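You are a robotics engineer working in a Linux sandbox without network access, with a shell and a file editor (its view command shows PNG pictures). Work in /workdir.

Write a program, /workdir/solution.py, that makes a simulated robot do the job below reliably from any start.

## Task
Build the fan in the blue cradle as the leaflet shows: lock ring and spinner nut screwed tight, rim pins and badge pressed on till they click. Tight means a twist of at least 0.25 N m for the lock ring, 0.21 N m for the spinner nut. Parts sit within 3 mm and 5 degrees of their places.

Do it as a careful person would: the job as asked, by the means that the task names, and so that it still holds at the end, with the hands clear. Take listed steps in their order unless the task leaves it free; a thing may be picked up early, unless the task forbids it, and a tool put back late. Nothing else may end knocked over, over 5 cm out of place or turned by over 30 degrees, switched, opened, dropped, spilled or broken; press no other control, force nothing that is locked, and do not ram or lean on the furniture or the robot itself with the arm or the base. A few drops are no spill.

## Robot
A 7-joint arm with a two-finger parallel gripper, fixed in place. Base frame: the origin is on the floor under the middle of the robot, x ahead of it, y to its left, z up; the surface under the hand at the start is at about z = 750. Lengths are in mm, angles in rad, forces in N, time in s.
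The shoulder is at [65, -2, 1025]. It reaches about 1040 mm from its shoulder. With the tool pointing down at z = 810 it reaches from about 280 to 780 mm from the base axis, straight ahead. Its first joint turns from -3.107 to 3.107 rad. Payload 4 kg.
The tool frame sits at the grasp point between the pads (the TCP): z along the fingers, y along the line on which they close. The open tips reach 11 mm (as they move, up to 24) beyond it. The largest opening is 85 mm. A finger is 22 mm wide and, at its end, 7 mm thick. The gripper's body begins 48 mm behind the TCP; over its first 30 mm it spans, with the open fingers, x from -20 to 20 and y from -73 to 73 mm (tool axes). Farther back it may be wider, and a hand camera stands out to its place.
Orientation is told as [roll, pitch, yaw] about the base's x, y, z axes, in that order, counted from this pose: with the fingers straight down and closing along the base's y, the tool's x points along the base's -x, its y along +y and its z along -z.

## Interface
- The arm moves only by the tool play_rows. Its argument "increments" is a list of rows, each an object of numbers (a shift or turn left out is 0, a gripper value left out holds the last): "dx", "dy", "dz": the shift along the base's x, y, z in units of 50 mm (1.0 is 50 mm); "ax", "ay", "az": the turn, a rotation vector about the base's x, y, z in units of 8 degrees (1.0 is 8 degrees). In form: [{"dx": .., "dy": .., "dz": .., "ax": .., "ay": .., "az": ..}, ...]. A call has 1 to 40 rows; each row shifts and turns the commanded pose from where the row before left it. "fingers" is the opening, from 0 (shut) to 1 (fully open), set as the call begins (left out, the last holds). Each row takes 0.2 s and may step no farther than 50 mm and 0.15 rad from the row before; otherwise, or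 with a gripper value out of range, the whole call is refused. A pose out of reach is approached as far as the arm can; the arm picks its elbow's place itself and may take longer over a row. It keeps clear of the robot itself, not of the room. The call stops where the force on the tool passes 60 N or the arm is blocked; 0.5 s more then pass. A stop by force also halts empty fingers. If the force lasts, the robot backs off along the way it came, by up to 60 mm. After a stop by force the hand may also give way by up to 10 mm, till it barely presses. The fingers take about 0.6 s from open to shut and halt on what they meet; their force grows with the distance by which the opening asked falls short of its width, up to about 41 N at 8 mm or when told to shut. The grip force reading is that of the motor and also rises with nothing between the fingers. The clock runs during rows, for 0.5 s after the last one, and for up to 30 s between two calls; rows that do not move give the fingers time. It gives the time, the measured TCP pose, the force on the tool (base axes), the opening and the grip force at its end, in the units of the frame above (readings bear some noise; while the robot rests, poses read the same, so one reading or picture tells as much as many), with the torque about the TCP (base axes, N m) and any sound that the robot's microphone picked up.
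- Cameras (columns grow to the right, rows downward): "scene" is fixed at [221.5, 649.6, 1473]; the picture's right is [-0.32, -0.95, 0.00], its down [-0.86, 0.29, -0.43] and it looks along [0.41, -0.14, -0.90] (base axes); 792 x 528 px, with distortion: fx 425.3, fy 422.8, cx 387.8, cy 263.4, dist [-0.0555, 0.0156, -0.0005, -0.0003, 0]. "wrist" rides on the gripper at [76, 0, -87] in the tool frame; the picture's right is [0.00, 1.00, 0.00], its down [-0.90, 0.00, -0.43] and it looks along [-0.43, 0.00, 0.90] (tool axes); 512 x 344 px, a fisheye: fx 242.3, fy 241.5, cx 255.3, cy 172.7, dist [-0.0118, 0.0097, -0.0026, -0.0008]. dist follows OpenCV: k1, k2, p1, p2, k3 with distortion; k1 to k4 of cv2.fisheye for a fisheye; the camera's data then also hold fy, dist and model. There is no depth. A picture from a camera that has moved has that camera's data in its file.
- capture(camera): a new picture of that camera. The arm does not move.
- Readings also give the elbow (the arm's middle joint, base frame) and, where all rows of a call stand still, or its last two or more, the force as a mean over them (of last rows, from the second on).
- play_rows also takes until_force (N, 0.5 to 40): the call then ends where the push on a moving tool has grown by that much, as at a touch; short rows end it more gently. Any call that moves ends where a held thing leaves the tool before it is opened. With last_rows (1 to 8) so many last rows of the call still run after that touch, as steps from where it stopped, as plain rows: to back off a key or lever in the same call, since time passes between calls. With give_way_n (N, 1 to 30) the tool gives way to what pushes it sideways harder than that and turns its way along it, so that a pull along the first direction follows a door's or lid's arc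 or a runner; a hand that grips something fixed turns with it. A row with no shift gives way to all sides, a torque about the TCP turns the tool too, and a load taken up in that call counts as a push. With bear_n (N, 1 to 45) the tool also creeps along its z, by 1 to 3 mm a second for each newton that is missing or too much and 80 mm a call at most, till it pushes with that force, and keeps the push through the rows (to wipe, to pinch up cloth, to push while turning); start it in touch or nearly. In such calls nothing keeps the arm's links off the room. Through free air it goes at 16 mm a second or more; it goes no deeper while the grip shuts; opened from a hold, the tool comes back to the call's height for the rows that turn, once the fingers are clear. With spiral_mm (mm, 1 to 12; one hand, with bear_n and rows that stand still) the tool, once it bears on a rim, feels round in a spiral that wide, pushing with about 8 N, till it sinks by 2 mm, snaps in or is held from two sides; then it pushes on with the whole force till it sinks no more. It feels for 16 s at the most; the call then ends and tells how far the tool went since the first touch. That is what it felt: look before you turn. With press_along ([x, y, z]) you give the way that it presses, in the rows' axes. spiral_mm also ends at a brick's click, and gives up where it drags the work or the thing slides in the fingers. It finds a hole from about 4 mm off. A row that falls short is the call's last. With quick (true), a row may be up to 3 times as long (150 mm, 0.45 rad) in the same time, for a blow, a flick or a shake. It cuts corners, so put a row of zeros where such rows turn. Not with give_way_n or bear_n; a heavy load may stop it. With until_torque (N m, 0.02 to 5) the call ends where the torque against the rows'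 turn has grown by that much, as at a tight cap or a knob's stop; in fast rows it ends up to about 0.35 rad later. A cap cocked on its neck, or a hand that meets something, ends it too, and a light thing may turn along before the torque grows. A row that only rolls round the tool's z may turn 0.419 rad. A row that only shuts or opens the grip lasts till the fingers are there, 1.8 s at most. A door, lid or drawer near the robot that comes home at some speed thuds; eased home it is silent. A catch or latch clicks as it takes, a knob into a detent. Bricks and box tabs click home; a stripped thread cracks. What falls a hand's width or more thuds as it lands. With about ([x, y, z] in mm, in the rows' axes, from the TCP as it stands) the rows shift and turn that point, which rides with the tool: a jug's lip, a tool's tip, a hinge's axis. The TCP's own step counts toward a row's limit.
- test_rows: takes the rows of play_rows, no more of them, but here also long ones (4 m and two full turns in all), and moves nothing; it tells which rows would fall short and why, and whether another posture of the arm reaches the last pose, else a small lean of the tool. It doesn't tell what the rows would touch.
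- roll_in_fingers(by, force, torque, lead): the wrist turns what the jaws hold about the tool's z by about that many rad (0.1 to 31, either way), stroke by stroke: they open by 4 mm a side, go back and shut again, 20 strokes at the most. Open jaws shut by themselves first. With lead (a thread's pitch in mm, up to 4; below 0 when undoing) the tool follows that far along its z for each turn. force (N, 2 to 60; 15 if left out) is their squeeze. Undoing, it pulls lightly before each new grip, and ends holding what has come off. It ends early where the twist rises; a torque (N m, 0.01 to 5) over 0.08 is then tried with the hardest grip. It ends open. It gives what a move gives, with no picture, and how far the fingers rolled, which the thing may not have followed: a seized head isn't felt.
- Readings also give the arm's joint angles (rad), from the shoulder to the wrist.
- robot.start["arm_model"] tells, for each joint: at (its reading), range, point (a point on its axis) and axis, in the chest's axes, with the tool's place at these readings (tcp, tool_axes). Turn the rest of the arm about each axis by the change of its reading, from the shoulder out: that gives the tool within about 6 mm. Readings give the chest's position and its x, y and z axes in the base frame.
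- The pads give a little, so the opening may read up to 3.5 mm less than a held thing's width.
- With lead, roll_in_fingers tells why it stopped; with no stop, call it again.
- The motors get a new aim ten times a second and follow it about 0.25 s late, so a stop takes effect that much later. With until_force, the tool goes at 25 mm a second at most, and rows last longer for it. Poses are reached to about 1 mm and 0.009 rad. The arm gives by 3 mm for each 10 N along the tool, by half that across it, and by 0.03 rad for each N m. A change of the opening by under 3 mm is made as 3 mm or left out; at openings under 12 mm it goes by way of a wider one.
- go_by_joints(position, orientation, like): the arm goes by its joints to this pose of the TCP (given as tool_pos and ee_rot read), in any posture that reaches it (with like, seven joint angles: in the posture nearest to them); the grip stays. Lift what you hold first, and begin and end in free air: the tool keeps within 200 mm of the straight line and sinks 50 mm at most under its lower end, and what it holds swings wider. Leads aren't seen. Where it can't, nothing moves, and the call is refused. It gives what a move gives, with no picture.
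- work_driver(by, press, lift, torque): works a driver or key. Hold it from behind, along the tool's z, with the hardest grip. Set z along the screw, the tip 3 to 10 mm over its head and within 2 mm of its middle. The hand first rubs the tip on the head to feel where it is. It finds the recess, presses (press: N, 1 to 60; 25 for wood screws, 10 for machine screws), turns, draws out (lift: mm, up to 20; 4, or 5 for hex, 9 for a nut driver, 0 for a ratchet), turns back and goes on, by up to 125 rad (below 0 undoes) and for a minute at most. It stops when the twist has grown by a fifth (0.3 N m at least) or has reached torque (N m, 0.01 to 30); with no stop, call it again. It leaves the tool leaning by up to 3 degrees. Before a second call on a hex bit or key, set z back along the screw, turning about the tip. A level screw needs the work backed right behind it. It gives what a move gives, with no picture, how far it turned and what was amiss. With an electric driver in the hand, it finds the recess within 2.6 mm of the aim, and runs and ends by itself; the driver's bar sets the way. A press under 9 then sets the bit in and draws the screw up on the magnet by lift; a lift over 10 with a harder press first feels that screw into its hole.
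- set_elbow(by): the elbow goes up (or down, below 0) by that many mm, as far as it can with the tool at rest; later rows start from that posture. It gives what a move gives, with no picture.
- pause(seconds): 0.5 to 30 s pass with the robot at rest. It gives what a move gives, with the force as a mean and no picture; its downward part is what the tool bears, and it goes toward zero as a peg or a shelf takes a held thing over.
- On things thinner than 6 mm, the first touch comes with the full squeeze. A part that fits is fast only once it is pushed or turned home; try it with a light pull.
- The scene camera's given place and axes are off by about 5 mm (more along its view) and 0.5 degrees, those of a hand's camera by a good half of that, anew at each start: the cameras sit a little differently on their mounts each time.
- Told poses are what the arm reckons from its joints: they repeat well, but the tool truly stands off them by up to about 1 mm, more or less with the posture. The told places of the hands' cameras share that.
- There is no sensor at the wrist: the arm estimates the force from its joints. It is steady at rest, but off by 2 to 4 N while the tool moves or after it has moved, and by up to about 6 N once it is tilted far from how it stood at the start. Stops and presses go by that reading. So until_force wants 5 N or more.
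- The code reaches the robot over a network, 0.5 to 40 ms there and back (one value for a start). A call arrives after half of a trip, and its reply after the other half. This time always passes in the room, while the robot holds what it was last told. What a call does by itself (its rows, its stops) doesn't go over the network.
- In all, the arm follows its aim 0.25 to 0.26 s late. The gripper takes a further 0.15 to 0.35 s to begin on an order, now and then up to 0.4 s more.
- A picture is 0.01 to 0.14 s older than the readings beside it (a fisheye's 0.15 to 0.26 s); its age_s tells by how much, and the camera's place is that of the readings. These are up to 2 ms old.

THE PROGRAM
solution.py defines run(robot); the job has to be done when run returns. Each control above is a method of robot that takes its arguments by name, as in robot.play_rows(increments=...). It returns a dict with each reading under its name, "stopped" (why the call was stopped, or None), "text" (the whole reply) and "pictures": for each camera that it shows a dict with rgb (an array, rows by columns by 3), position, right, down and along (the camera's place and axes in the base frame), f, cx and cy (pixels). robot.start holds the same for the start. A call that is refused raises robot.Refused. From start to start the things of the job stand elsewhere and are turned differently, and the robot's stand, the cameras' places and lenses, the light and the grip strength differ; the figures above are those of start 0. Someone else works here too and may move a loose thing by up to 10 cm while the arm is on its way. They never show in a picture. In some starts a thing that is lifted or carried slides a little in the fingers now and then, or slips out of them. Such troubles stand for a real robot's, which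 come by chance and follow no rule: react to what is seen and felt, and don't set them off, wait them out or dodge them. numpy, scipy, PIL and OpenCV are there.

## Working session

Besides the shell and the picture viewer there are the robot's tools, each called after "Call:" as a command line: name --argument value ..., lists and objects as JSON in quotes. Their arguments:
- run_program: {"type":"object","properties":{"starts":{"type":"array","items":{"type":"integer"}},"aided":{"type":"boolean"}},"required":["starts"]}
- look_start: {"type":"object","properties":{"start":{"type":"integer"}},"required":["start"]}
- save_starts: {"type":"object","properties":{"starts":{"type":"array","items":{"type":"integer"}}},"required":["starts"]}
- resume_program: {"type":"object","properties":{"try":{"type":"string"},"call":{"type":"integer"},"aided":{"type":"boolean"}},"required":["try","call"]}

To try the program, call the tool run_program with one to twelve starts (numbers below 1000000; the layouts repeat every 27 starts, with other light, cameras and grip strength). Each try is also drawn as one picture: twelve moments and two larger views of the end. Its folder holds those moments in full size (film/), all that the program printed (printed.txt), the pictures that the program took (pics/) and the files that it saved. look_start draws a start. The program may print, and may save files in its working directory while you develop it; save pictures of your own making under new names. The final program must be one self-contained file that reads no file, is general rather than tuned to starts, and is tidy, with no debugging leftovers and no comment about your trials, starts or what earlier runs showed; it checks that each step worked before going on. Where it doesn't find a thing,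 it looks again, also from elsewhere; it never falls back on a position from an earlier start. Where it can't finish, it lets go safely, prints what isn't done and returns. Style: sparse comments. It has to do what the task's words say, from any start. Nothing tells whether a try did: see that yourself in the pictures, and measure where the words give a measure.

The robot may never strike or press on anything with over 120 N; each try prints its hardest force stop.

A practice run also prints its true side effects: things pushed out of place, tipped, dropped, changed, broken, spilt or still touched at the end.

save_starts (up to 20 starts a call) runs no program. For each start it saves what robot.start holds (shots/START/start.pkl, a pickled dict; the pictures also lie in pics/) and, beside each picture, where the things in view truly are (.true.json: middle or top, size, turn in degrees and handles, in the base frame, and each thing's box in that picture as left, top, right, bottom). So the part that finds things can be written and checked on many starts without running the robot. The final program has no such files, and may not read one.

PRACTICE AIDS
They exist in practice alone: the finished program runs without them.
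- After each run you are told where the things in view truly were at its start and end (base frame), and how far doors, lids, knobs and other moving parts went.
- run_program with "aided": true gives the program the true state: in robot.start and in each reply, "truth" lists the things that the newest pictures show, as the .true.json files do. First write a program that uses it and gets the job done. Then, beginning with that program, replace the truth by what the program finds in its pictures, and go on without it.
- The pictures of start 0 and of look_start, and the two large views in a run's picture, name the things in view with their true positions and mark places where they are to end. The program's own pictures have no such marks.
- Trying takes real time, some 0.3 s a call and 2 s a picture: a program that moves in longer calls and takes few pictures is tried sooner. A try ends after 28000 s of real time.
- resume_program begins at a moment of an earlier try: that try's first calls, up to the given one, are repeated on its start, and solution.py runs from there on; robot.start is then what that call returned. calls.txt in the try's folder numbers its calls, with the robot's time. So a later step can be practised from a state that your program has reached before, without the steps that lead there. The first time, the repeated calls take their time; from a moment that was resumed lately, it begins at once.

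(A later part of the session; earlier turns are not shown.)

```bash
cd /workdir && cat src/a_geom.py src/b_arm.py src/c_view.py
```

```text
"""Builds the desk fan in the blue cradle, step by step as the leaflet shows."""
import contextlib
import copy
import functools
import itertools

import cv2
import numpy as np
from scipy import ndimage
from scipy.spatial.transform import Rotation

UP = np.array([0.0, 0.0, 1.0])
DOWN_POSE = np.diag([-1.0, 1.0, -1.0])
LENS = np.array([76.0, 0.0, -87.0])
DEG = np.pi / 180
BENCH = 750.0


class Trouble(Exception):
    """A step did not go as planned."""


# ---------------------------------------------------------------- geometry

def vec(*parts):
    return np.hstack(parts).astype(float)


def norm(v):
    return np.linalg.norm(v, axis=-1)


def unit(v):
    return v / np.maximum(norm(v), 1e-9)[..., None]


def wrap(angle, period=2 * np.pi):
    return (angle + period / 2) % period - period / 2


def heading(angle):
    angle = np.asarray(angle, float)
    return np.stack([np.cos(angle), np.sin(angle), np.zeros_like(angle)], -1)


def bearing(v):
    return np.arctan2(v[1], v[0])


def turn(rotvec):
    return cv2.Rodrigues(np.asarray(rotvec, float))[0]


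def rotvec(matrix):
    return Rotation.from_matrix(matrix).as_rotvec()


def spin(angle):
    c, s = np.cos(angle), np.sin(angle)
    return np.array([[c, -s, 0], [s, c, 0], [0, 0, 1.0]])


def attitude(side, lean=0.0):
    """Fingers down with the camera toward `side`; a lean points the fingers that way too."""
    return spin(side + np.pi) @ turn([0, lean, 0]) @ DOWN_POSE


def tip_reach(width):
    """How far the fingertips reach beyond the TCP at this opening."""
    return np.sqrt(57.5 ** 2 - (37 - (85 - width) / 2) ** 2) - 33.4


# ---------------------------------------------------------------- the arm

class Arm:
    """Moves the tool and keeps track of the pose last commanded."""

    def __init__(self, robot):
        self.robot = robot
        model, chest = robot.start["arm_model"], vec(robot.start["chest position"])
        points = np.array(model["point"])
        self.shoulder = chest + vec(points[0, :2], points[1, 2])
        self.links = [norm(points[3] - points[1]), norm(points[5] - points[3]), norm(model["tcp"] - points[5])]
        self.longest = sum(self.links[:2]) - 8
        self.opening, self.sounds, self.missed = 85.0, "", []
        self.note(robot.start)
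        self.resync()

    def note(self, reply):
        self.reply = reply
        self.p = vec(reply["tool_pos"])
        self.R = Rotation.from_euler("xyz", reply["ee_rot"]).as_matrix() @ DOWN_POSE
        self.force = vec(reply.get("mean force", reply["force"]))
        self.width = reply["width"]
        self.sounds += str(reply.get("heard", ""))
        return reply

    def clicked(self):
        """Whether something has clicked home and not come off again since `sounds` was cleared."""
        return max(self.sounds.rfind("snap"), self.sounds.rfind("click")) > self.sounds.rfind("pop")

    def resync(self):
        self.aim_p, self.aim_R, self.samples = self.p.copy(), self.R.copy(), 1

    @staticmethod
    def rows(p, R, poses):
        rows = []
        for q, Q in poses:
            step = vec((q - p) / 50, rotvec(Q @ R.T) / (8 * DEG))
            rows.append(dict(zip(("dx", "dy", "dz", "ax", "ay", "az"), map(float, step))))
            p, R = q, Q
        return rows

    def play(self, poses, width=None, free=True, **options):
        """Runs through the poses; tells whether the last one was reached without a stop."""
        if width is not None:
            self.opening = float(np.clip(width, 0, 85))
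            options["fingers"] = self.opening / 85
        for i in range(0, len(poses), 40):
            part = poses[i:i + 40]
            reply = self.note(self.robot.play_rows(increments=self.rows(self.aim_p, self.aim_R, part), **options))
            if reply["stopped"] or "out of reach" in reply["text"]:
                self.resync()
                return False
            self.aim_p, self.aim_R = part[-1]
        miss = self.p - self.aim_p
        if free and norm(miss) > 4:
            self.resync()
            return False
        if free:
            self.samples += 1
            share = max(1 / self.samples, 0.1)
            self.aim_p = self.aim_p + share * miss
            self.aim_R = turn(share * rotvec(self.R @ self.aim_R.T)) @ self.aim_R
        return True

    @staticmethod
    def line(p, R, q, Q, step=45.0):
        swing = rotvec(Q @ R.T)
        count = int(max(1, np.ceil(norm(q - p) / step), np.ceil(norm(swing) / 0.14)))
        return [(p + (q - p) * t, turn(swing * t) @ R) for t in np.arange(1, count + 1) / count]

    def move(self, p, R=None, step=45.0, **options):
        R = self.aim_R if R is None else R
        return self.play(self.line(self.aim_p, self.aim_R, vec(p), R, step), **options)

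    def shift(self, by, step=45.0, **options):
        return self.move(self.aim_p + by, step=step, **options)

    def feel(self, by, force=6.0, step=2.0):
        """Moves till something is touched; tells whether it was."""
        by = vec(by)
        return not self.shift(by, step=max(step, norm(by) / 39), until_force=force, free=False)

    def grip(self, width):
        if width != self.opening:
            self.play([(self.aim_p, self.aim_R)], width=width, free=False)

    def rest(self, seconds=0.5):
        self.note(self.robot.pause(seconds=seconds))

    def span(self, p, R):
        return norm(p - self.links[2] * R[:, 2] - self.shoulder)

    def posture(self, p, R):
        """The joint angles for a pose with the elbow straight up, and the wrist's distance."""
        upper, fore, hand = self.links
        d = p - hand * R[:, 2] - self.shoulder
        span = norm(d)
        out = unit(vec(d[:2], 0))
        rise = np.arcsin(d[2] / span) + np.arccos(np.clip((upper ** 2 + span ** 2 - fore ** 2) / (2 * upper * span), -1, 1))
        along = unit(d - upper * (np.cos(rise) * out + np.sin(rise) * UP))
        hinge = np.cross(UP, out)
        under = np.cross(hinge, along)
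        roll = wrap(np.arctan2(R[:, 2] @ hinge, R[:, 2] @ under), np.pi)
        bend = np.arctan2(R[:, 2] @ (np.cos(roll) * under + np.sin(roll) * hinge), R[:, 2] @ along)
        axis = np.cos(roll) * hinge - np.sin(roll) * under
        twist = np.arctan2(axis @ R[:, 0], -axis @ R[:, 1])
        return vec(bearing(out), np.pi / 2 - rise, 0, rise - np.arctan2(along[2], along @ out), -roll, bend, twist), span

    def ease(self, p, R):
        """How comfortably a pose is reached: below 0 it is not, 1 is plenty."""
        if any(norm(p - q) < 25 and norm(rotvec(R @ Q.T)) < 0.3 for q, Q in self.missed):
            return -1.0
        q, span = self.posture(p, R)
        unflipped = (q[5] * np.cos(q[4]) - 0.2 * abs(q[5] * np.sin(q[4])) + 0.06) / 0.25
        return min(1.0, (sum(self.links[:2]) - 10 - span) / 40, (span - 238) / 40, (2.1 - abs(q[0])) / 0.2,
                   (1.98 - abs(q[5])) / 0.2, (2.85 - abs(q[6])) / 0.3, unflipped)

    def polar(self, p, R, roll=None):
        d = p - self.shoulder
        azimuth = bearing(d)
        local = spin(-azimuth) @ R
        axis = np.cross(-UP, local[:, 2])
        lean = unit(axis) * np.arctan2(norm(axis), -local[2, 2])
        roll = self.posture(p, R)[0][6] if roll is None else roll
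        return vec(azimuth, norm(d[:2]), p[2], lean[:2], roll + wrap(bearing((turn(-lean) @ local)[:, 0]) - roll))

    def from_polar(self, c):
        p = vec(self.shoulder[:2], c[2]) + c[1] * heading(c[0])
        return p, spin(c[0]) @ turn(vec(c[3:5], 0)) @ attitude(c[5])

    def arc(self, a, b, step=45.0):
        """Poses from a to b, both as polar() gives them, round the robot's base."""
        d = b - a
        length = norm(vec(d[0] * max(a[1], b[1]), d[1:3]))
        swing = abs(d[0] + d[5]) + norm(d[3:5]) + abs(d[0]) * max(norm(a[3:5]), norm(b[3:5]))
        count = int(np.ceil(max(length / step, swing / 0.135) - 1e-3))
        return [self.from_polar(a + d * t / count) for t in range(1, count + 1)]

    def raise_elbow(self):
        """Undoes the elbow's drift to the side, unless it is about to stand over the shoulder."""
        q = self.posture(self.p, self.R)[0]
        if abs((self.reply["elbow"] - self.shoulder) @ heading(q[0] + np.pi / 2)) > 45 and abs(q[1]) > 0.15:
            self.note(self.robot.set_elbow(by=200))
            self.resync()


# ---------------------------------------------------------------- shapes

def rings(*profile, count=36):
    """Points on circles round the z axis, given as (radius, height)."""
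    circle = heading(np.arange(count) * 2 * np.pi / count)
    return np.vstack([circle * r + UP * z for r, z in profile])


def block(xs, ys, zs):
    return np.array([[x, y, z] for x in xs for y in ys for z in zs], float)


def rounded(half_x, half_y, radius, zs):
    corner = rings(*((radius, z) for z in zs), count=24) @ spin(1e-3)
    return corner + np.sign(corner) * vec(half_x - radius, half_y - radius, 0)


def disc(inner, outer, z):
    return rings(*((r, z) for r in np.linspace(inner, outer, int(outer - inner) // 2 + 2)), count=int(outer * 3) + 6)


def patch(xs, ys, z):
    return block(*(np.linspace(*ends, int(ends[1] - ends[0]) // 2 + 2) for ends in (xs, ys)), (z,))


def around(points, count):
    return np.vstack([points @ spin(2 * np.pi * i / count) for i in range(count)])


def hand_pieces(width):
    """Convex pieces of the gripper that can hide things from its camera, in tool axes."""
    gap, tip = width / 2, tip_reach(width)
    finger = np.vstack([block((-11, 9), (gap, gap + 8.5), (tip,)), block((-11, 9), (gap, gap + 14), (tip - 12, tip - 38))])
    links = np.vstack([block((19.5,), (gap + 3, gap + 30), (tip - 44,)), block((-19.5,), (gap - 1,), (tip - 46,)),
                       block((-19.5, 19.5), (6 + gap / 8, 50 + gap / 2), (-66,)), block((-19.5, 19.5), (6, 64), (-85,))])
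    palm = np.vstack([block((-20, 20), (-15, 15), (-48,)), block((-20, 20), (-32, 32), (-53, -90))])
    return [finger, links, finger * [1, -1, 1], links * [1, -1, 1], palm]


# ---------------------------------------------------------------- pictures

def ramp(x, low, high):
    return np.clip((x - low) / (high - low), 0, 1)


class View:
    """A picture of the hand camera; `mount` corrects the camera's told place and axes."""

    def __init__(self, picture, mount, p, R, width):
        self.rgb = self.balanced(picture["rgb"].astype(np.float32))
        u, _, v = np.linalg.svd(np.array([picture[k] for k in ("right", "down", "along")], float))
        self.told = vec(picture["position"]), u @ v
        self.focal = vec(picture["f"], picture["fy"])
        self.centre = vec(picture["cx"], picture["cy"])
        self.dist = vec(picture["dist"])
        self.p, self.R, self.width = p, R, width
        self.remount(mount)
        self.clear = self.unhidden()
        self.colours = None

    @staticmethod
    def balanced(rgb):
        """Scales the channels so that the green bench always looks the same."""
        r, g, b = np.moveaxis(cv2.blur(rgb, (5, 5)), -1, 0)
        bench = (g > 1.6 * r) & (g > 40) & (b > 0.65 * g) & (b < 1.17 * g)
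        if bench.sum() < 2000:
            return rgb
        bench &= g >= np.percentile(g[bench], 30)
        return rgb * np.float32([57, 135, 125] / np.median(rgb[bench], axis=0))

    def remount(self, mount):
        eye, axes = self.told
        self.eye, self.axes = eye + mount[:3] @ axes, turn(mount[3:]) @ axes

    def unhidden(self):
        rows, columns = self.rgb.shape[:2]
        mask = np.zeros((rows, columns), np.uint8)
        cv2.circle(mask, tuple(int(c) for c in self.centre), int(self.focal[0] * 1.03), 1, -1)
        for piece in hand_pieces(self.width):
            outline = self.outline(piece @ self.R.T + self.p, 3.0)[0]
            cv2.fillPoly(mask, [np.round(self.project(outline) * 8).astype(np.int32)], 0, shift=3)
        return cv2.erode(mask, np.ones((3, 3)), borderValue=0).astype(np.float32)

    def bend(self, theta):
        return np.polyval(vec(self.dist[::-1], 1), theta * theta)

    def project(self, points):
        q = (points - self.eye) @ self.axes.T
        r = np.hypot(q[..., 0], q[..., 1]) + 1e-9
        theta = np.minimum(np.arctan2(r, q[..., 2]), 1.45)
        return q[..., :2] * (theta * self.bend(theta) / r)[..., None] * self.focal + self.centre

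    @staticmethod
    def sample(image, pixels):
        flat = pixels.astype(np.float32).reshape(-1, pixels.shape[-2], 2)
        values = cv2.remap(image, flat[..., 0], flat[..., 1], cv2.INTER_LINEAR)
        return values.reshape(pixels.shape[:-1] + image.shape[2:])

    def sees(self, points):
        return self.sample(self.clear, self.project(points)[None]).min() > 0.9

    def outline(self, points, spacing):
        """The silhouette of a convex piece: points along it and the planes that touch it there."""
        rays = points - self.eye
        ahead = unit(rays.mean(0))
        side = unit(np.cross(ahead, self.axes[1] + 1e-3))
        flat = rays @ np.array([side, np.cross(ahead, side)]).T / np.maximum(rays @ ahead, 1)[:, None]
        corners = points[cv2.convexHull(np.float32(flat * 1000), returnPoints=False)[:, 0]]
        edges = np.roll(corners, -1, 0) - corners
        planes = unit(np.cross(edges, corners - self.eye))
        planes *= -np.sign((planes @ ahead).sum())
        seen = norm(np.cross(edges, unit(corners - self.eye)))
        ends = np.cumsum(seen)
        count = max(8, int(ends[-1] / spacing))
        marks = (np.arange(count) + 0.5) * ends[-1] / count
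        i = np.searchsorted(ends, marks)
        return corners[i] + edges[i] * (1 - (ends[i] - marks) / seen[i])[:, None], planes[i], planes

    def overlap(self, pieces, p, R, colour):
        """How well the pieces' silhouette covers the patch of that colour round p, from 0 to 1."""
        shape, near = np.zeros((2, *self.clear.shape), np.uint8)
        for piece in pieces:
            outline = self.project(self.outline(piece.points @ R.T + p, 0.5)[0])
            cv2.fillPoly(shape, [np.round(outline * 8).astype(np.int32)], 1, shift=3)
        radius = 17 * self.focal[0] / norm(p - self.eye)
        cv2.circle(near, tuple(int(c) for c in self.project(p)), int(radius), 1, -1)
        patch, shape = self.colour(colour) * near * self.clear, shape * self.clear
        return np.minimum(patch, shape).sum() / (np.maximum(patch, shape).sum() + 1e-6)

    def specks(self, colour):
        """The patches of a colour, each as its line of sight and its solid angle."""
        _, _, stats, centres = cv2.connectedComponentsWithStats(np.uint8(self.colour(colour) * self.clear > 0.25))
        flat = (centres[1:] - self.centre) / self.focal
        theta = (norm(flat) / self.bend(norm(flat)))[:, None]
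        rays = np.hstack([unit(flat) * np.sin(theta), np.cos(theta)]) @ self.axes
        return zip(rays, stats[1:, cv2.CC_STAT_AREA] / self.focal.prod())

    def colour(self, name):
        """How much each pixel looks like the named colour, from 0 to 1."""
        if self.colours is None:
            r, g, b = np.moveaxis(cv2.GaussianBlur(self.rgb, (0, 0), 0.6), -1, 0)
            green, blue, warm = (g - r) / (g + r + 8), (b - g) / (b + g + 8), (r - b) / (r + b + 8)
            plain = ramp(green, 0.26, 0.14) * ramp(warm, 0.3, 0.18) * ramp(blue, 0.14, 0.08)
            self.colours = dict(
                bench=ramp(green, 0.16, 0.3) * ramp(blue, 0.11, 0.05) * ramp(warm, 0, -0.15) * ramp(g, 25, 45),
                blue=ramp(blue, 0.07, 0.13) * ramp(b, 35, 55) * ramp(warm, -0.12, -0.22),
                yellow=ramp(warm, 0.12, 0.35) * ramp(green, -0.25, -0.2) * ramp(r, 35, 60),
                orange=ramp(warm, 0.15, 0.35) * ramp(green, -0.15, -0.2),
                white=plain * ramp(r, 105, 140),
                dark=np.maximum(plain * ramp(r, 140, 110), ramp(g, 55, 35) * ramp(blue, 0.3, 0.2)))
        return self.colours[name]


# ---------------------------------------------------------------- fitting shapes to pictures

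class Piece:
    """A convex piece whose outline is brighter inside than outside in the colour mix `mix`."""

    def __init__(self, points, mix, solid=True, keep=None, weight=1.0):
        self.points, self.solid, self.keep, self.weight = points, solid, keep, weight
        self.mix = None if mix is None else np.float32(unit(vec(mix)))


def edge_matches(view, pieces, p, R, reach):
    """Looks for the picture's edges across the outlines of pieces placed at p, R."""
    spacing = 1.5 * norm(p - view.eye) / view.focal[0]
    outlines = [view.outline(piece.points @ R.T + p, spacing) for piece in pieces]
    steps = np.arange(-reach - 1.5, reach + 1.51, 0.5)
    found = []
    for piece, (points, outward, _) in zip(pieces, outlines):
        if piece.mix is None:
            continue
        pixels = view.project(points)
        normal = unit(view.project(points + 0.1 * outward) - pixels)
        use = view.sample(view.clear, pixels[:, None] + normal[:, None] * np.array([[-1.5], [1.5]])).min(1) > 0.9
        for other, (_, _, planes) in zip(pieces, outlines):
            if piece.solid and other.solid and other is not piece:
                use &= ((points - view.eye) @ planes.T).max(1) > spacing
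        local = (points - p) @ R
        if piece.keep:
            use &= piece.keep(local, outward @ R)
        if not use.any():
            continue
        local, pixels, normal = local[use], pixels[use], normal[use]
        probes = pixels[:, None] + normal[:, None] * steps[:, None]
        slope = -2 * ndimage.gaussian_filter1d(view.sample(view.rgb, probes) @ piece.mix, 1.2, order=1, mode="nearest")
        appeal = slope * view.sample(view.clear, probes) * np.exp(-0.5 * (steps / (reach + 1)) ** 2)
        peak = (slope[:, 3:-3] >= slope[:, 2:-4]) & (slope[:, 3:-3] > slope[:, 4:-2])
        best = np.argmax(appeal[:, 3:-3] * peak, 1) + 3
        each = np.arange(len(best))
        left, top, right = (slope[each, best + k] for k in (-1, 0, 1))
        offset = steps[best] + 0.25 * (left - right) / np.minimum(left - 2 * top + right, -1e-6)
        sure = ramp(top, 3, 12) * peak[each, best - 3]
        found.append(np.column_stack([local, pixels + normal * np.clip(offset, -reach, reach)[:, None], normal,
                                      sure, np.full(len(best), piece.weight)]))
    return np.vstack(found) if found else np.zeros((0, 9))


def solve(scene, slack, reaches):
    """Finds the values x, each within about its slack, for which scene(x) fits the pictures.

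    scene(x) lists (view, pieces, p, R). Also gives the share of the outlines that was found.
    """
    slack = vec(slack)
    x = np.zeros(len(slack))
    free = np.flatnonzero(slack)

    def misses(x):
        return np.concatenate([((view.project(m[:, :3] @ R.T + p) - m[:, 3:5]) * m[:, 5:7]).sum(1)
                               for (view, _, p, R), m in zip(scene(x), matches)])

    for reach in reaches:
        matches = [edge_matches(*item, reach) for item in scene(x)]
        sure, weight = np.vstack(matches)[:, 7:].T
        if len(sure) < 8:
            return x, 0.0
        miss = misses(x)
        slopes = np.stack([(misses(x + 1e-3 * slack * (np.arange(len(x)) == i)) - miss) / 1e-3 for i in free], 1)
        step = np.zeros(len(free))
        for scale in (0.7 * reach, 0.35 * reach, 0.2 * reach):
            w = 2 * sure * weight / (1 + ((miss + slopes @ step) / max(scale, 0.4)) ** 2) ** 2
            step = -np.linalg.solve(slopes.T * w @ slopes + np.eye(len(free)), slopes.T * w @ miss + x[free] / slack[free])
        x[free] += step * slack[free]
    return x, float(np.average(sure * (np.abs(misses(x)) < 0.9), weights=weight))


def fit(views, pieces, p, R, slack, reaches=(6, 4, 3, 2, 2), axes=np.eye(3), pivot=None):
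    """Fits a thing's pose; slack gives three shifts and three turns along `axes`."""
    pivot = p if pivot is None else pivot

    def pose(x):
        swing = turn(axes @ x[3:])
        return pivot + axes @ x[:3] + swing @ (p - pivot), swing @ R

    x, quality = solve(lambda x: [(view, pieces, *pose(x)) for view in views], slack, reaches)
    return (*pose(x), quality)


def colour_fit(views, marks, places, turns, blur):
    """How well the pictures show the marks (see Chart.match), for many poses at once."""
    score = 1.0
    for colour, points, wanted in marks:
        points = places[:, None] + points[np.linspace(0, len(points) - 1, 29).astype(int)] @ turns.transpose(0, 2, 1)
        total = seen = 0
        for view in views:
            pixels, soft = view.project(points), cv2.GaussianBlur(view.colour(colour), (0, 0), blur)
            total, seen = total + view.sample(soft * view.clear, pixels), seen + view.sample(view.clear, pixels)
        share = total.sum(1) / np.maximum(seen.sum(1), 50)
        score = score * (share if wanted else 1 - share)
    return score


class Chart:
    """A patch of the bench as the pictures show it, to be searched for things."""

    def __init__(self, views, centre, yaw, half, pitch=2.0):
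        self.views, self.yaw, self.pitch = views, yaw, pitch
        xs, ys = (np.arange(-h, h + 1, pitch) for h in half)
        self.grid = vec(centre[:2], BENCH) + np.stack(np.meshgrid(xs, ys, [0], indexing="ij"), -1)[:, :, 0] @ spin(yaw).T
        self.layers = {}

    def layer(self, colour, z):
        if (colour, z) not in self.layers:
            total, seen = 0, 1e-3
            for view in self.views:
                pixels = view.project(self.grid + UP * z)
                weight = view.sample(view.clear, pixels) * (400 / norm(self.grid - view.eye)) ** 2
                total, seen = total + weight * view.sample(view.colour(colour), pixels), seen + weight
            self.layers[colour, z] = np.float32(total / seen)
        return self.layers[colour, z]

    def match(self, marks, yaw):
        """How well each place fits the marks: (colour, points, whether they have that colour)."""
        score = 1.0
        for colour, points, wanted in marks:
            cells = np.round((points @ spin(yaw - self.yaw).T)[:, :2] / self.pitch).astype(int)
            size = np.abs(cells).max()
            kernel = np.zeros((2 * size + 1,) * 2, np.float32)
            np.add.at(kernel, tuple((cells + size).T), 1 / len(cells))
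            share = cv2.filter2D(self.layer(colour, points[0, 2]), -1, kernel, borderType=cv2.BORDER_CONSTANT)
            score = score * (share if wanted else 1 - share)
        return score

    def peaks(self, marks, yaws, apart, count):
        """The best matches, as (score, place, yaw)."""
        best, which = 0, 0
        for yaw in yaws:
            score = self.match(marks, yaw)
            best, which = np.maximum(best, score), np.where(score > best, yaw, which)
        found = []
        while len(found) < count and best.max() > 0.04:
            cell = np.unravel_index(best.argmax(), best.shape)
            found.append((float(best[cell]), self.grid[cell], which[cell]))
            best[norm(self.grid - self.grid[cell]) < apart] = 0
        return found
```

```bash
cd /workdir && cat src/d_parts.py; for f in dev/build.sh dev/spy2.py dev/x11.py dev/x20.py dev/x21.py dev/sum.sh dev/drops.sh dev/ed.py; do echo "=== $f"; cat $f; done
```

```text
# ---------------------------------------------------------------- the parts

PALE, BLACK, GOLD, RUST, HOLE = (1, -0.3, 0), (0.3, -1, -0.8), (1, 0, -0.6), (1, 0, -0.3), (-1, -0.3, 0)
SIXTH = np.pi / 3
LUG_CIRCLE = 114.0


def sixfold(points, mix, **options):
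    return [Piece(points @ spin(i * SIXTH).T, mix, **options) for i in range(6)]


def drum(radius, low, high):
    return radius, radius, radius, low, high


class Kind:
    """A sort of thing.

    pieces: its outlines; bulk: rounded prisms that hold it; marks: its colours as seen from above;
    period: the turn after which it looks the same, if it is not round; pinch: width, height and opening.
    """

    def __init__(self, name, pieces, bulk, marks=(), period=0, pinch=(0, 0, 0)):
        self.name, self.pieces, self.bulk, self.marks = name, pieces, np.array(bulk, float), marks
        self.turns = np.arange(0, max(period, 1), 4) * DEG
        self.width, self.level, self.opening = pinch
        self.radius = np.hypot(*(self.bulk[:, :2] - self.bulk[:, 2:3]).T).max() + self.bulk[:, 2].max()
        self.height = self.bulk[:, 4].max()
        self.middle = self.bulk[0, 3:].mean()
        self.skin = np.vstack([rounded(x, y, r, np.linspace(low, high, int(high - low) // 25 + 2))
                               for x, y, r, low, high in bulk])


MOTOR = Kind(
    "motor",
    [Piece(rounded(27.8, 24.8, 7.8, (0, 60)), (0.6, -1, -0.5)),
     Piece(rings((18.3, 60), (18.3, 63.2), count=6), (1, 1, 1), solid=False, keep=lambda p, n: p[:, 2] < 62),
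     Piece(rings((13.6, 63), (13.6, 79)), (1, 1, 1), solid=False, keep=lambda p, n: p[:, 2] > 70, weight=0.4),
     Piece(rings((4, 79), (4, 126), count=12), None)],
    [(28, 25, 7, 0, 60), drum(14, 60, 79), drum(8, 79, 126)],
    [("dark", around(np.vstack([patch((21, 26), (-18, 18), 60), patch((-20, 20), (20, 23), 60)]), 2), True),
     ("white", disc(7, 12, 75), True)], 180, (27.5, 65, 50))
REAR_GUARD = Kind(
    "rear guard",
    [Piece(rings((36, 0), (36, 4)), BLACK, solid=False),
     Piece(rings((18.2, 1.7), count=6), (-0.3, 1, 0.8), solid=False, weight=2),
     Piece(rings((105.7, 31.5), (105.7, 39.7), count=72), BLACK),
     *sixfold(block((105, 121.8), (-10.6, 10.6), (31.5, 43.5)), BLACK, weight=2)],
    [drum(60, 0, 12), drum(100, 10, 32), drum(122, 31, 41)],
    [("dark", disc(101, 105, 36), True), ("dark", disc(22, 34, 4), True), ("dark", disc(0, 12, 4), False),
     ("dark", around(patch((108, 120), (-8, 8), 40), 6), True)], 60, (6, 30, 26))
RING = Kind(
    "lock ring",
    [Piece(rings((24.5, 0), (24.5, 14)), PALE), Piece(rings((14.05, 14)), HOLE, solid=False)],
    [drum(25, 0, 14)],
    [("white", disc(16, 22, 14), True), ("white", disc(33, 39, 7), False), ("white", disc(0, 4, 14), False)],
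    pinch=(49, 2.5, 66))
COLLAR = Kind(
    "shaft collar",
    [Piece(rings((8.7, 10)), GOLD, solid=False), Piece(rings((4.2, 10)), HOLE, solid=False),
     Piece(rings((8.8, 0), (8.8, 10)), BLACK, solid=False, keep=lambda p, n: p[:, 2] < 1, weight=0.4)],
    [drum(9, 0, 10)],
    [("yellow", disc(5, 8, 10), True), ("yellow", disc(13, 18, 7), False)], pinch=(17.5, 2, 30))
BLADE = np.array([(x, y, 11.7 + 0.2 * y - 0.04 * x) for x, y in (
    (33, 24), (49, 46.5), (60, 50.7), (70, 46.5), (79.5, 36), (86, 20), (87.5, 4.5), (82.5, -13.5), (72, -24.5),
    (58, -27), (41, -22))])
IMPELLER = Kind(
    "impeller",
    [Piece(rings((20.9, 21.8)), RUST, solid=False), Piece(rings((4.2, 21.8)), HOLE, solid=False, weight=3),
     *[Piece(BLADE @ spin(2 * i * SIXTH).T, RUST, solid=False, keep=lambda p, n: norm(p[:, :2]) > 44, weight=0.2)
       for i in range(3)]],
    [drum(90, 0, 22)],
    [("orange", disc(8, 19, 22), True), ("orange", around(patch((50, 78), (-16, 38), 12), 3), True),
     ("orange", around(patch((50, 78), (-9, 9), 12) @ spin(-71 * DEG), 3), False)], 120, (41.5, 12.5, 50))
NUT = Kind(
    "spinner nut", [Piece(rings((14.4, 0), (14.4, 18.3), (11.5, 22)), BLACK)], [drum(15, 0, 22)],
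    [("dark", disc(0, 11, 14), True), ("dark", disc(22, 28, 7), False)], pinch=(29.5, 5, 44))
FRONT_GUARD = Kind(
    "front guard",
    [Piece(rings((21.8, 42), (21.8, 57.3)), BLACK), Piece(rings((6.5, 57), (6.5, 64), count=12), None),
     Piece(rings((105.3, 0), (105.3, 8), count=72), BLACK, solid=False, keep=lambda p, n: p[:, 2] < 1, weight=0.3),
     *sixfold(block((108, 122), (-7.5, 7.5), (4,)), (1, 0, 0), solid=False, weight=2,
              keep=lambda p, n: norm(p[:, :2]) > 111),
     *sixfold(rings((2.65, 4), count=16) + vec(LUG_CIRCLE, 0, 0), (-1, 0, 0), solid=False, weight=2)],
    [drum(122, 0, 4), drum(105.5, 0, 20), drum(92, 20, 36), drum(66, 36, 44), drum(22, 42, 64)],
    [("dark", disc(101, 105, 4), True), ("dark", disc(9, 19, 57), True),
     ("bench", around(patch((109, 120), (-5, 5), 4), 6), False)], 60, (43.5, 46, 64))
PIN = Kind(
    "rim pin",
    [Piece(rings((6.4, 0), (6.4, 10.9), count=24), GOLD),
     Piece(rings((2.4, 0), (2.4, -9.2), (1.3, -10.7), count=12), GOLD, weight=2)],
    [drum(6.5, 0, 11), drum(2.5, -11, 0)],
    [("yellow", disc(0, 5, 7), True), ("yellow", disc(19, 24, 7), False)], pinch=(13, 1.8, 22))
BADGE = Kind(
    "badge",
    [Piece(rings((20.8, 0), (20.8, 9.8), (19.8, 11)), GOLD),
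     Piece(rings((13.2, 11)), (1, 0.5, 0), solid=False), Piece(rings((14.8, 11)), (-1, -0.5, 0), solid=False)],
    [drum(21, 0, 11)],
    [("yellow", disc(0, 18, 11), True), ("yellow", disc(26, 32, 7), False)], pinch=(41.5, 2, 58))
PARTS = {IMPELLER: 1, REAR_GUARD: 1, FRONT_GUARD: 1, MOTOR: 1, BADGE: 1, RING: 1, NUT: 1, COLLAR: 1, PIN: 6}
HOLLOW = IMPELLER, REAR_GUARD, FRONT_GUARD

RACK_AT = vec(-170, 0, 0)
RACK_HOLES = [vec(0, 34 * (i - 2.5), 16) for i in range(6)]
RACK = Kind(
    "rack",
    [Piece(rounded(15.15, 100.1, 5, (16,)), (0, -0.5, 1), solid=False),
     *[Piece(rings((2.4, 0), count=16) + hole, (0, 0, -1), solid=False, weight=3) for hole in RACK_HOLES]],
    [(15.2, 100.2, 5, 0, 16)])
CRADLE = Kind(
    "cradle",
    [Piece(block((-37.35, 37.35), (-40.35, 40.35), (10, 36)), (-1, 0, 1)),
     Piece(rounded(60, 65, 10.7, (0, 10)), PALE, solid=False, keep=lambda p, n: p[:, 2] > 5)],
    [(60, 65, 10, 0, 10), (55, 60, 6, 10, 14), (37.5, 40.5, 1, 10, 36)],
    [("blue", around(np.vstack([patch((29, 35), (-36, 36), 36), patch((-33, 33), (32, 38), 36)]), 2), True),
     ("blue", patch((-11, 11), (-95, 95), 16) + RACK_AT, True), ("white", around(patch((-50, 50), (50, 60), 10), 2), True)],
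    360)
LEAFLET = Kind(
    "leaflet", [], [(100, 215, 1, 0, 300)],
    [("white", patch((4, 14), (-200, 200), 10), True), ("bench", patch((-20, -8), (-200, 200), 0), True),
     ("bench", np.vstack([patch((0, 16), (230, 250), 0), patch((0, 16), (-250, -230), 0)]), True)])
FAN = Kind("fan", [], [drum(60, 0, 82), drum(124, 80, 130), drum(92, 130, 146), drum(66, 146, 180)])


class Thing:
    def __init__(self, kind, p, R):
        self.kind, self.p, self.R = kind, p, R
        self.loose = kind in PARTS

    @property
    def middle(self):
        return self.p + self.kind.middle * self.R[:, 2]

    @property
    def yaw(self):
        return bearing(self.R[:, 1]) - np.pi / 2

    @property
    def tilt(self):
        return np.arccos(np.clip(self.R[2, 2], -1, 1))

    @property
    def tumbled(self):
        return self.loose and self.kind is not PIN and (self.tilt > DEG or self.p[2] > BENCH + 1)

    def distance(self, points):
        local = ((points - self.p) @ self.R)[:, None]
        half, radius, (low, high) = self.kind.bulk[:, :2], self.kind.bulk[:, 2], self.kind.bulk[:, 3:].T
        q = np.abs(local[..., :2]) - half + radius[:, None]
        aside = norm(np.maximum(q, 0)) + np.minimum(q.max(-1), 0) - radius
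        above = np.maximum(low - local[..., 2], local[..., 2] - high)
        return (np.hypot(np.maximum(aside, 0), np.maximum(above, 0)) + np.minimum(np.maximum(aside, above), 0)).min(1)


def resting(kind, spot, yaw, tilt=0.0):
    """The pose of a thing on the bench with its middle over `spot` and its foot tipped toward `yaw`."""
    R = spin(yaw) @ turn([0, -tilt, 0])
    return vec((spot - kind.middle * R[:, 2])[:2], BENCH - (kind.skin @ R[2]).min()), R


def fit_resting(views, kind, spot, yaw, tilt=0.0):
    """Fits a thing that lies on the bench; gives the fit's quality and the thing."""
    def pose(x):
        return resting(kind, spot + vec(x[:2], 0), yaw + x[2], tilt + x[3])

    slack = [4, 4, 0.2 * (len(kind.turns) > 1 or np.sin(tilt) > 0.02), 0.12 * (abs(wrap(tilt, np.pi / 2)) > 0.02)]
    x, quality = solve(lambda x: [(view, kind.pieces, *pose(x)) for view in views], slack, (6, 4, 3, 2, 2))
    return quality, Thing(kind, *pose(x))


def fit_freely(views, thing):
    p, R, quality = fit(views, thing.kind.pieces, thing.p, thing.R, (6, 6, 8, 0.2, 0.2, 0.2), (8, 6, 4, 3, 2, 2),
                        pivot=thing.middle)
    return quality, Thing(thing.kind, p, R)


def recognise(views, kind, spot, yaw, propped=False):
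    """The best of the ways in which a thing may lie at a spot; a pin may be propped up on a neighbour."""
    def worth(found):
        quality, thing = found
        if kind is not PIN:
            return quality
        return quality + np.mean([view.overlap(kind.pieces, thing.p, thing.R, "yellow") for view in views])

    def best(stances):
        return max((fit_resting(views, kind, spot, *stance) for stance in stances), key=worth)

    if kind is not PIN:
        upright = best([(yaw + a * DEG,) for a in ((-12, 0, 12, 78, 90, 102) if kind is MOTOR else (0,))])
        leaning = fit_freely(views, upright[1]) if kind in HOLLOW and upright[0] < 0.55 else upright
        return leaning if leaning[0] > upright[0] + 0.15 else upright
    flat = best([(a * DEG, np.pi / 2) for a in range(0, 360, 30)])
    yaw = flat[1].yaw
    raised = best([(yaw, np.pi)] + [(yaw + a, 115 * DEG) for a in (-0.3, 0, 0.3) if propped])
    return raised if worth(raised) > worth(flat) + 0.08 and raised[1].tilt > 100 * DEG else flat


def hunt(views, kind, place, allowed):
    """Searches round a place for a thing in any attitude; gives candidates as (worth, thing)."""
    chance, lift = np.random.default_rng(0), kind.middle * UP
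    sides = [("dark", rounded(24, 21, 5, (4, 30)), True)] * (kind is MOTOR)
    marks = [(colour, points - lift, wanted) for colour, points, wanted in kind.marks + sides]
    places = vec(place[:2], BENCH) + chance.uniform((-170, -170, 5), (170, 170, 180), (20000, 3))
    angles = chance.uniform(0, (360, 40 if kind in HOLLOW else 100, 360), places.shape)
    turns = Rotation.from_euler("zyz", angles, degrees=True).as_matrix()
    best = np.argsort(-colour_fit(views, marks, places, turns, 4) * allowed(places))[:100]
    for spread in np.geomspace(14, 0.8, 16):
        steps = (chance.normal(0, spread, (100, 40, 6)) * (np.arange(40) > 0)[:, None]).reshape(-1, 6)
        places = places[best].repeat(40, 0) + steps[:, :3]
        turns = Rotation.from_rotvec(steps[:, 3:] / max(kind.radius, 40)).as_matrix() @ turns[best].repeat(40, 0)
        scores = colour_fit(views, marks, places, turns, spread / 4) * allowed(places)
        best = scores.reshape(100, 40).argmax(1) + 40 * np.arange(100)
    for i in sorted(best, key=lambda i: -scores[i])[:30]:
        quality, thing = fit_freely(views, Thing(kind, places[i] - turns[i] @ lift, turns[i]))
        yield scores[i] * quality, thing


def loft(*sections):
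    """Points on a solid given by rectangles (x0, x1, y0, y1, z)."""
    points = []
    for a, b in zip(sections, sections[1:]):
        for x0, x1, y0, y1, z in np.linspace(a, b, int(abs(a[4] - b[4])) // 12 + 2):
            xs, ys = np.linspace(x0, x1, int(x1 - x0) // 7 + 2), np.linspace(y0, y1, int(y1 - y0) // 12 + 2)
            points += [block(xs, (y0, y1) if points else ys, (z,)), block((x0, x1), ys, (z,))]
    return np.unique(np.vstack(points), axis=0)


HAND_BODY = np.vstack([
    loft((-20, 20, -20, 20, -48), (-28, 28, -34, 34, -78)), loft((66, 97, -17, 17, -79), (40, 99, -20, 20, -120)),
    loft((35, 82, -46, 46, -132), (35, 82, -46, 46, -167)), loft((-59, -30, -21, 21, -79), (-59, -30, -21, 21, -121)),
    rings(*((39 if z > -160 else 50, z) for z in range(-85, -370, -25)), count=16)])


@functools.lru_cache(maxsize=None)
def hand_skin(width):
    """Points all over the hand, in tool axes."""
    gap, tip = width / 2, tip_reach(width)
    finger = loft((-11, 11, gap, gap + 8, tip), (-11, 11, gap, gap + 13, tip - 12), (-11, 11, gap, gap + 15, tip - 37),
                  (-20, 20, gap + 1, gap + 31, tip - 42), (-20, 20, 15, 58 + 0.35 * gap, -66), (-20, 20, 15, 60, -85))
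    return np.vstack([finger, finger * [1, -1, 1], HAND_BODY])


def pinch(spot, side, lean, width):
    """The tool's pose with the pads' lowest edge at `spot`, shut on something that wide."""
    R = attitude(side, lean)
    edge = vec(-np.clip(lean / 0.06, -9, 9), 0, tip_reach(width))
    return spot - R @ edge + UP * (11 - abs(edge[0])) * abs(np.sin(lean)), R
=== dev/build.sh
#!/bin/bash
# usage: build.sh [experiment.py ...]
cd /workdir
cat src/*.py > dev/lib.py
if [ -n "$1" ]; then cat src/*.py dev/dbg.py "$@" > solution.py; else cp dev/lib.py solution.py; fi
python -m py_compile solution.py
=== dev/spy2.py
TRUE = {'fan motor': MOTOR, 'dished rear guard': REAR_GUARD, 'shaft collar': COLLAR, 'small impeller': IMPELLER, 'small front guard': FRONT_GUARD,
        'lock ring': RING, 'spinner nut': NUT, 'centre badge': BADGE, 'rim pin': PIN, 'leaflet': LEAFLET}
_J = [None]
def rel(p): c = _J[0].cradle; return ((p - c.p) @ c.R).round(1) if c else p
def _show(x):
    if isinstance(x, Thing): return f'{x.kind.name}@{rel(x.p)}y{x.yaw / DEG:.0f}t{x.tilt / DEG:.0f}'
    if isinstance(x, Kind): return x.name
    if isinstance(x, Grip): return f'grip(side {bearing(x.R[:, 0]) / DEG:.0f} lean {np.arccos(-x.R[2, 2].clip(-1, 1)) / DEG:.0f} cost {x.cost:.1f})'
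    if isinstance(x, (tuple, list)): return '(' + ' '.join(filter(None, map(_show, x[:8]))) + ')' if len(x) < 14 else ''
    if isinstance(x, np.ndarray): return str(rel(x) if x.shape == (3,) and x[2] > 700 else x) if x.ndim == 1 else ''
    if isinstance(x, (float, np.floating)): return f'{x:.2f}'
    return str(x) if isinstance(x, (str, int, bool, np.bool_)) or x is None else ''
def trace(cls, *names):
    for name in names:
        def wrap_(f, name=name):
            @functools.wraps(f)
            def g(self, *a, **k):
                _J[0] = self; t = _time.process_time(); args = _show(a)
                try: r = f(self, *a, **k)
                except Trouble as e:
                    log(f'{name}{args} TROUBLE {e}'); raise
                log(f'{name}{args} -> {_show(r)} [{_time.process_time() - t:.1f}s]'); return r
            return g
        if hasattr(cls, name): setattr(cls, name, wrap_(getattr(cls, name)))
trace(Job, 'find_cradle', 'rescue', 'search', 'seek', 'plan', 'plan_move', 'put_down', 'recover', 'lower', 'inspect', 'press')
_recognise, _fit = recognise, fit
def recognise(views, kind, spot, yaw, *a):
    q, t = _recognise(views, kind, spot, yaw, *a)
    if len(views) == 1 and norm(views[0].eye - spot) < 280:
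        log(f'  seen {_show(t)} q{q:.2f} moved {(t.middle - spot)[:2]}'); snap(views[0], [(kind.pieces, t.p, t.R)], kind.name)
    return q, t
def fit(views, pieces, p, R, slack, *a, **k):
    p2, R2, q = _fit(views, pieces, p, R, slack, *a, **k)
    name = [n for n, kd in _KINDS.items() if kd.pieces and any(x is y for x in pieces for y in kd.pieces)]
    ax = k.get('axes', a[1] if len(a) > 1 else _J[0].cradle.R)
    log(f'  fit {name[0] if name else ""} at {rel(p2)} d{(p2 - p) @ ax} r{rotvec(R2 @ R.T) @ ax / DEG} q{q:.2f} -> s{_shot[0] + 1}'); snap(views[0], [(pieces, p2, R2)], 'fit ' + (name[0] if name else ''))
    return p2, R2, q
def truth_near(job, p, r=30):
    for t in job.robot.truth or []:
        if norm(vec(t['centre']) - p) < r: log('   TRUTH', t['name'], rel(vec(t['centre'])), t['yaw'], t['tilt'], t['foot_top_z'])
def slip(self):
    p, R = self.held_pose(); k = self.held.kind
    c = p + R @ vec((-6.3, 4.6) if k is IMPELLER else (0, 0), 0 if k is PIN else k.height / 2)
    ts = [t for t in self.robot.truth or [] if TRUE.get(t['name']) is k]
    if ts:
        t = min(ts, key=lambda t: norm(vec(t['centre']) - c)); d = (vec(t['centre']) - c) @ self.arm.R * ([0, 0, 1] if k is IMPELLER else [1, 1, .3] if k is REAR_GUARD else 1)
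        log(f"   HOLD {k.name} truth-believed (tool) {d.round(1)} tilt {t['tilt']} vs {np.arccos(R[2, 2].clip(-1, 1)) / DEG:.0f}", 'SLID' if norm(d) > 2.5 else '')
_check = Job.check_hold
def check_hold(self, *a):
    p = self.held_pose()[0]; r = _check(self, *a)
    log(f'   check_hold {self.held.kind.name} -> {r} changed {norm(self.held_pose()[0] - p):.1f}', 'ADOPTED' if len(a) > 1 and norm(self.held_pose()[0] - p) > 1.9 else ''); slip(self); return r
Job.check_hold = check_hold
_press = Job.press
def press(self, tip, p, limit, idle, *w):
    arm = self.arm; out = self.outward(p); out = unit(out) if norm(out) > .5 else vec(1, 0, 0); ax = np.array([out, np.cross(UP, out), UP]); rows = []; move = Arm.play
    def note(): rows.append('%.1f,%.1f,%.1f:%.0f,%.0f,%.0f' % (*ax @ (arm.p + arm.R @ tip - p), *ax @ (arm.force - idle * [1, 1, 0])))
    def spy(*a, **k): r = move(*a, **k); note(); return r
    note(); Arm.play = spy
    try: return _press(self, tip, p, limit, idle, *w)
    finally: Arm.play = move; log(f'   PRESS idle {idle[2]:.0f}', ' '.join(rows))
Job.press = press
_release = Job.release
def release(self, *a):
    if self.held.kind is PIN and self.robot.truth:
        p = self.held_pose()[0]; ts = [t for t in self.robot.truth if t['name'] == 'rim pin' and norm(vec(t['centre']) - p) < 6 and t['tilt'] < 20]
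        if ts and p[2] < 790: log('   GAP', ts[0]['centre'][2] - 766, round(p[2] - 766, 1), round(self.arm.force[2], 1))
    return _release(self, *a)
Job.release = release
=== dev/x11.py
_attempt = Job.attempt
def attempt(self, step, *a):
    if step.__name__ == 'rack_pin': return _attempt(self, step, *a)
    name = step.__name__ + ''.join(_show(x).replace(' ', '') for x in a) + (str(7 - len(self.lugs)) if step.__name__ == 'fit_pin' else '')
    log('>> STEP', name, 't', self.robot.last['time']); r = _attempt(self, step, *a)
    if not r: checkpoint(self, name)
    return r
Job.attempt = attempt
trace(Job, 'rack_pin', 'fit_motor', 'put_on', 'confirm', 'sits', 'screw_on', 'fit_pin', 'fit_badge', 'clear_way', 'survey', 'lay_down')
def finish(job):
    if job.robot.truth and job.foot is not None:
        job.look()
        for t in job.robot.truth:
            if t['name'] != 'leaflet': log('   END', t['name'], rel(vec(t['centre'])), t['yaw'], t['tilt'])
def run(robot):
    job = Job(Spy(robot))
    try:
        job.build()
    except Exception:
        log(_tb.format_exc()); print(_tb.format_exc())
    finish(job)
=== dev/x20.py
# test harness: lets carried things fall at random moments
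_rng = [None]; _due = [None]; DROP = {PIN: 0.08}; _dropped = {}
_grab = Job.grab
def grab(self, thing, grip):
    _grab(self, thing, grip)
    if _rng[0] is None: _rng[0] = np.random.default_rng(int(abs(self.cradle.p[0] * 1000)))
    go = _rng[0].random() < DROP.get(thing.kind, 0.6) and _dropped.get(thing.kind, 0) < 2
    _due[0] = self.arm.reply['time'] + _rng[0].uniform(0.8, 4.0) if go else None
Job.grab = grab
_travel = Job.travel
def travel(self, p, R):
    arm = self.arm
    if self.held and _due[0]:
        poses = self.route(p, R); n = int(np.clip((_due[0] - arm.reply['time']) / 0.2, 0, len(poses))); _due[0] = None
        if n: arm.play(poses[:n])
        log('   DROP', _show(Thing(self.held.kind, *self.held_pose())), n, len(poses)); _dropped[self.held.kind] = _dropped.get(self.held.kind, 0) + 1
        k = self.held.kind; q = self.held_pose()[0]
        arm.play((poses[n:] + poses[-1:] * 3)[:3], width=min(85, arm.width + 25), free=False); arm.rest(1.0)
        if k is not REAR_GUARD or 1: arm.feel(25 * UP, 10, 5)
        arm.grip(0); self.look()
        for t in self.robot.truth or []:
            if TRUE.get(t['name']) is k and (k is not PIN or t['tilt'] > 5): log('   LANDED', t['name'], rel(vec(t['centre'])), t['yaw'], 'tilt', t['tilt'])
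        raise Trouble('dropped on purpose')
    return _travel(self, p, R)
Job.travel = travel
_tumbles = Job.tumbles; _nt = [0]
def tumbles(self, views, thing):
    _nt[0] += 1; seen = {}; root = _flat([self, thing], seen)
    raw = [dict(v.__dict__, rgb=v.rgb.astype(np.float16), colours=None) for v in views]
    dump(f'tumble{_nt[0]}', (root, seen, raw, _lies.get(thing.kind)))
    r = _tumbles(self, views, thing); log('tumbles', _show(r), [rel(t.p + t.R[:, 2] * t.kind.height / 2) for t in r]); return r
Job.tumbles = tumbles
_look = Job.look; _lies = {}
def look(self):
    v = _look(self)
    for t in self.robot.truth or []: _lies[TRUE.get(t['name'])] = t
    return v
Job.look = look
_seek = Job.seek
def seek(self, thing):
    try: return _seek(self, thing)
    finally:
        for t in _lies.values():
            if TRUE.get(t['name']) is thing.kind and thing.kind is not PIN: log('   LIES', t['name'], rel(vec(t['centre'])), t['yaw'], 'tilt', t['tilt'])
Job.seek = seek
=== dev/x21.py
# no pins; fewer motor drops
Job.rack_pins = functools.wraps(Job.rack_pins)(lambda self: None)
Job.fit_pin = functools.wraps(Job.fit_pin)(lambda self: None)
DROP.update({MOTOR: 0.35, REAR_GUARD: 0.35, RING: 0.4, COLLAR: 0.4})
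=== dev/sum.sh
#!/bin/bash
# one summary per run folder
for d in /workdir/runs/$1*; do echo "=== $(basename $d): $(tail -1 $d/printed.txt | cut -c1-200)"; grep -E "TROUBLE|SLID|ADOPTED|Error|REFUSED|heard: [^s]|^seek|^(sits|press|lower).*-> False|left the| slid " $d/log.txt | grep -v "^rack_pin.*cannot be reached" | sed -E 's/ +/ /g; s/\[ /[/g; s/\. / /g; s/ \]/]/g; s/ m\[[^]]*\]//; s/truth-believed \(tool\)//' | cut -c1-${2:-170} | uniq -c | sed -E 's/^ +1 //' | head -${3:-14}; done
=== dev/drops.sh
#!/bin/bash
for d in /workdir/runs/$1*; do echo "=== $(basename $d): $(tail -1 $d/printed.txt | cut -c1-60)"; grep -E "TROUBLE|DROP|LIES|^tumbles|Error|REFUSED" $d/log.txt | grep -v "on purpose" | sed -E 's/ +/ /g; s/\[ /[/g; s/\. / /g; s/ \]/]/g; s/^[a-z_]+\(.*TROUBLE/ !/; s/array//' | cut -c1-${2:-110} | uniq -c | sed -E 's/^ +1 //' | head -${3:-30} | tr '\n' '|' | sed 's/| DROP/\n DROP/g'; echo; done
=== dev/ed.py
class E:
    path=None
def edit(p):
    if E.path: open(E.path,'w').write(E.s)
    E.path=p
    if p: E.s=open(p).read()
def sub(old,new):
    assert E.s.count(old)==1,(E.s.count(old),old)
    E.s=E.s.replace(old,new)
def between(a,b,new):
    i=E.s.index(a); j=E.s.index(b,i) if b else len(E.s)
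    E.s=E.s[:i]+new+E.s[j:]
```

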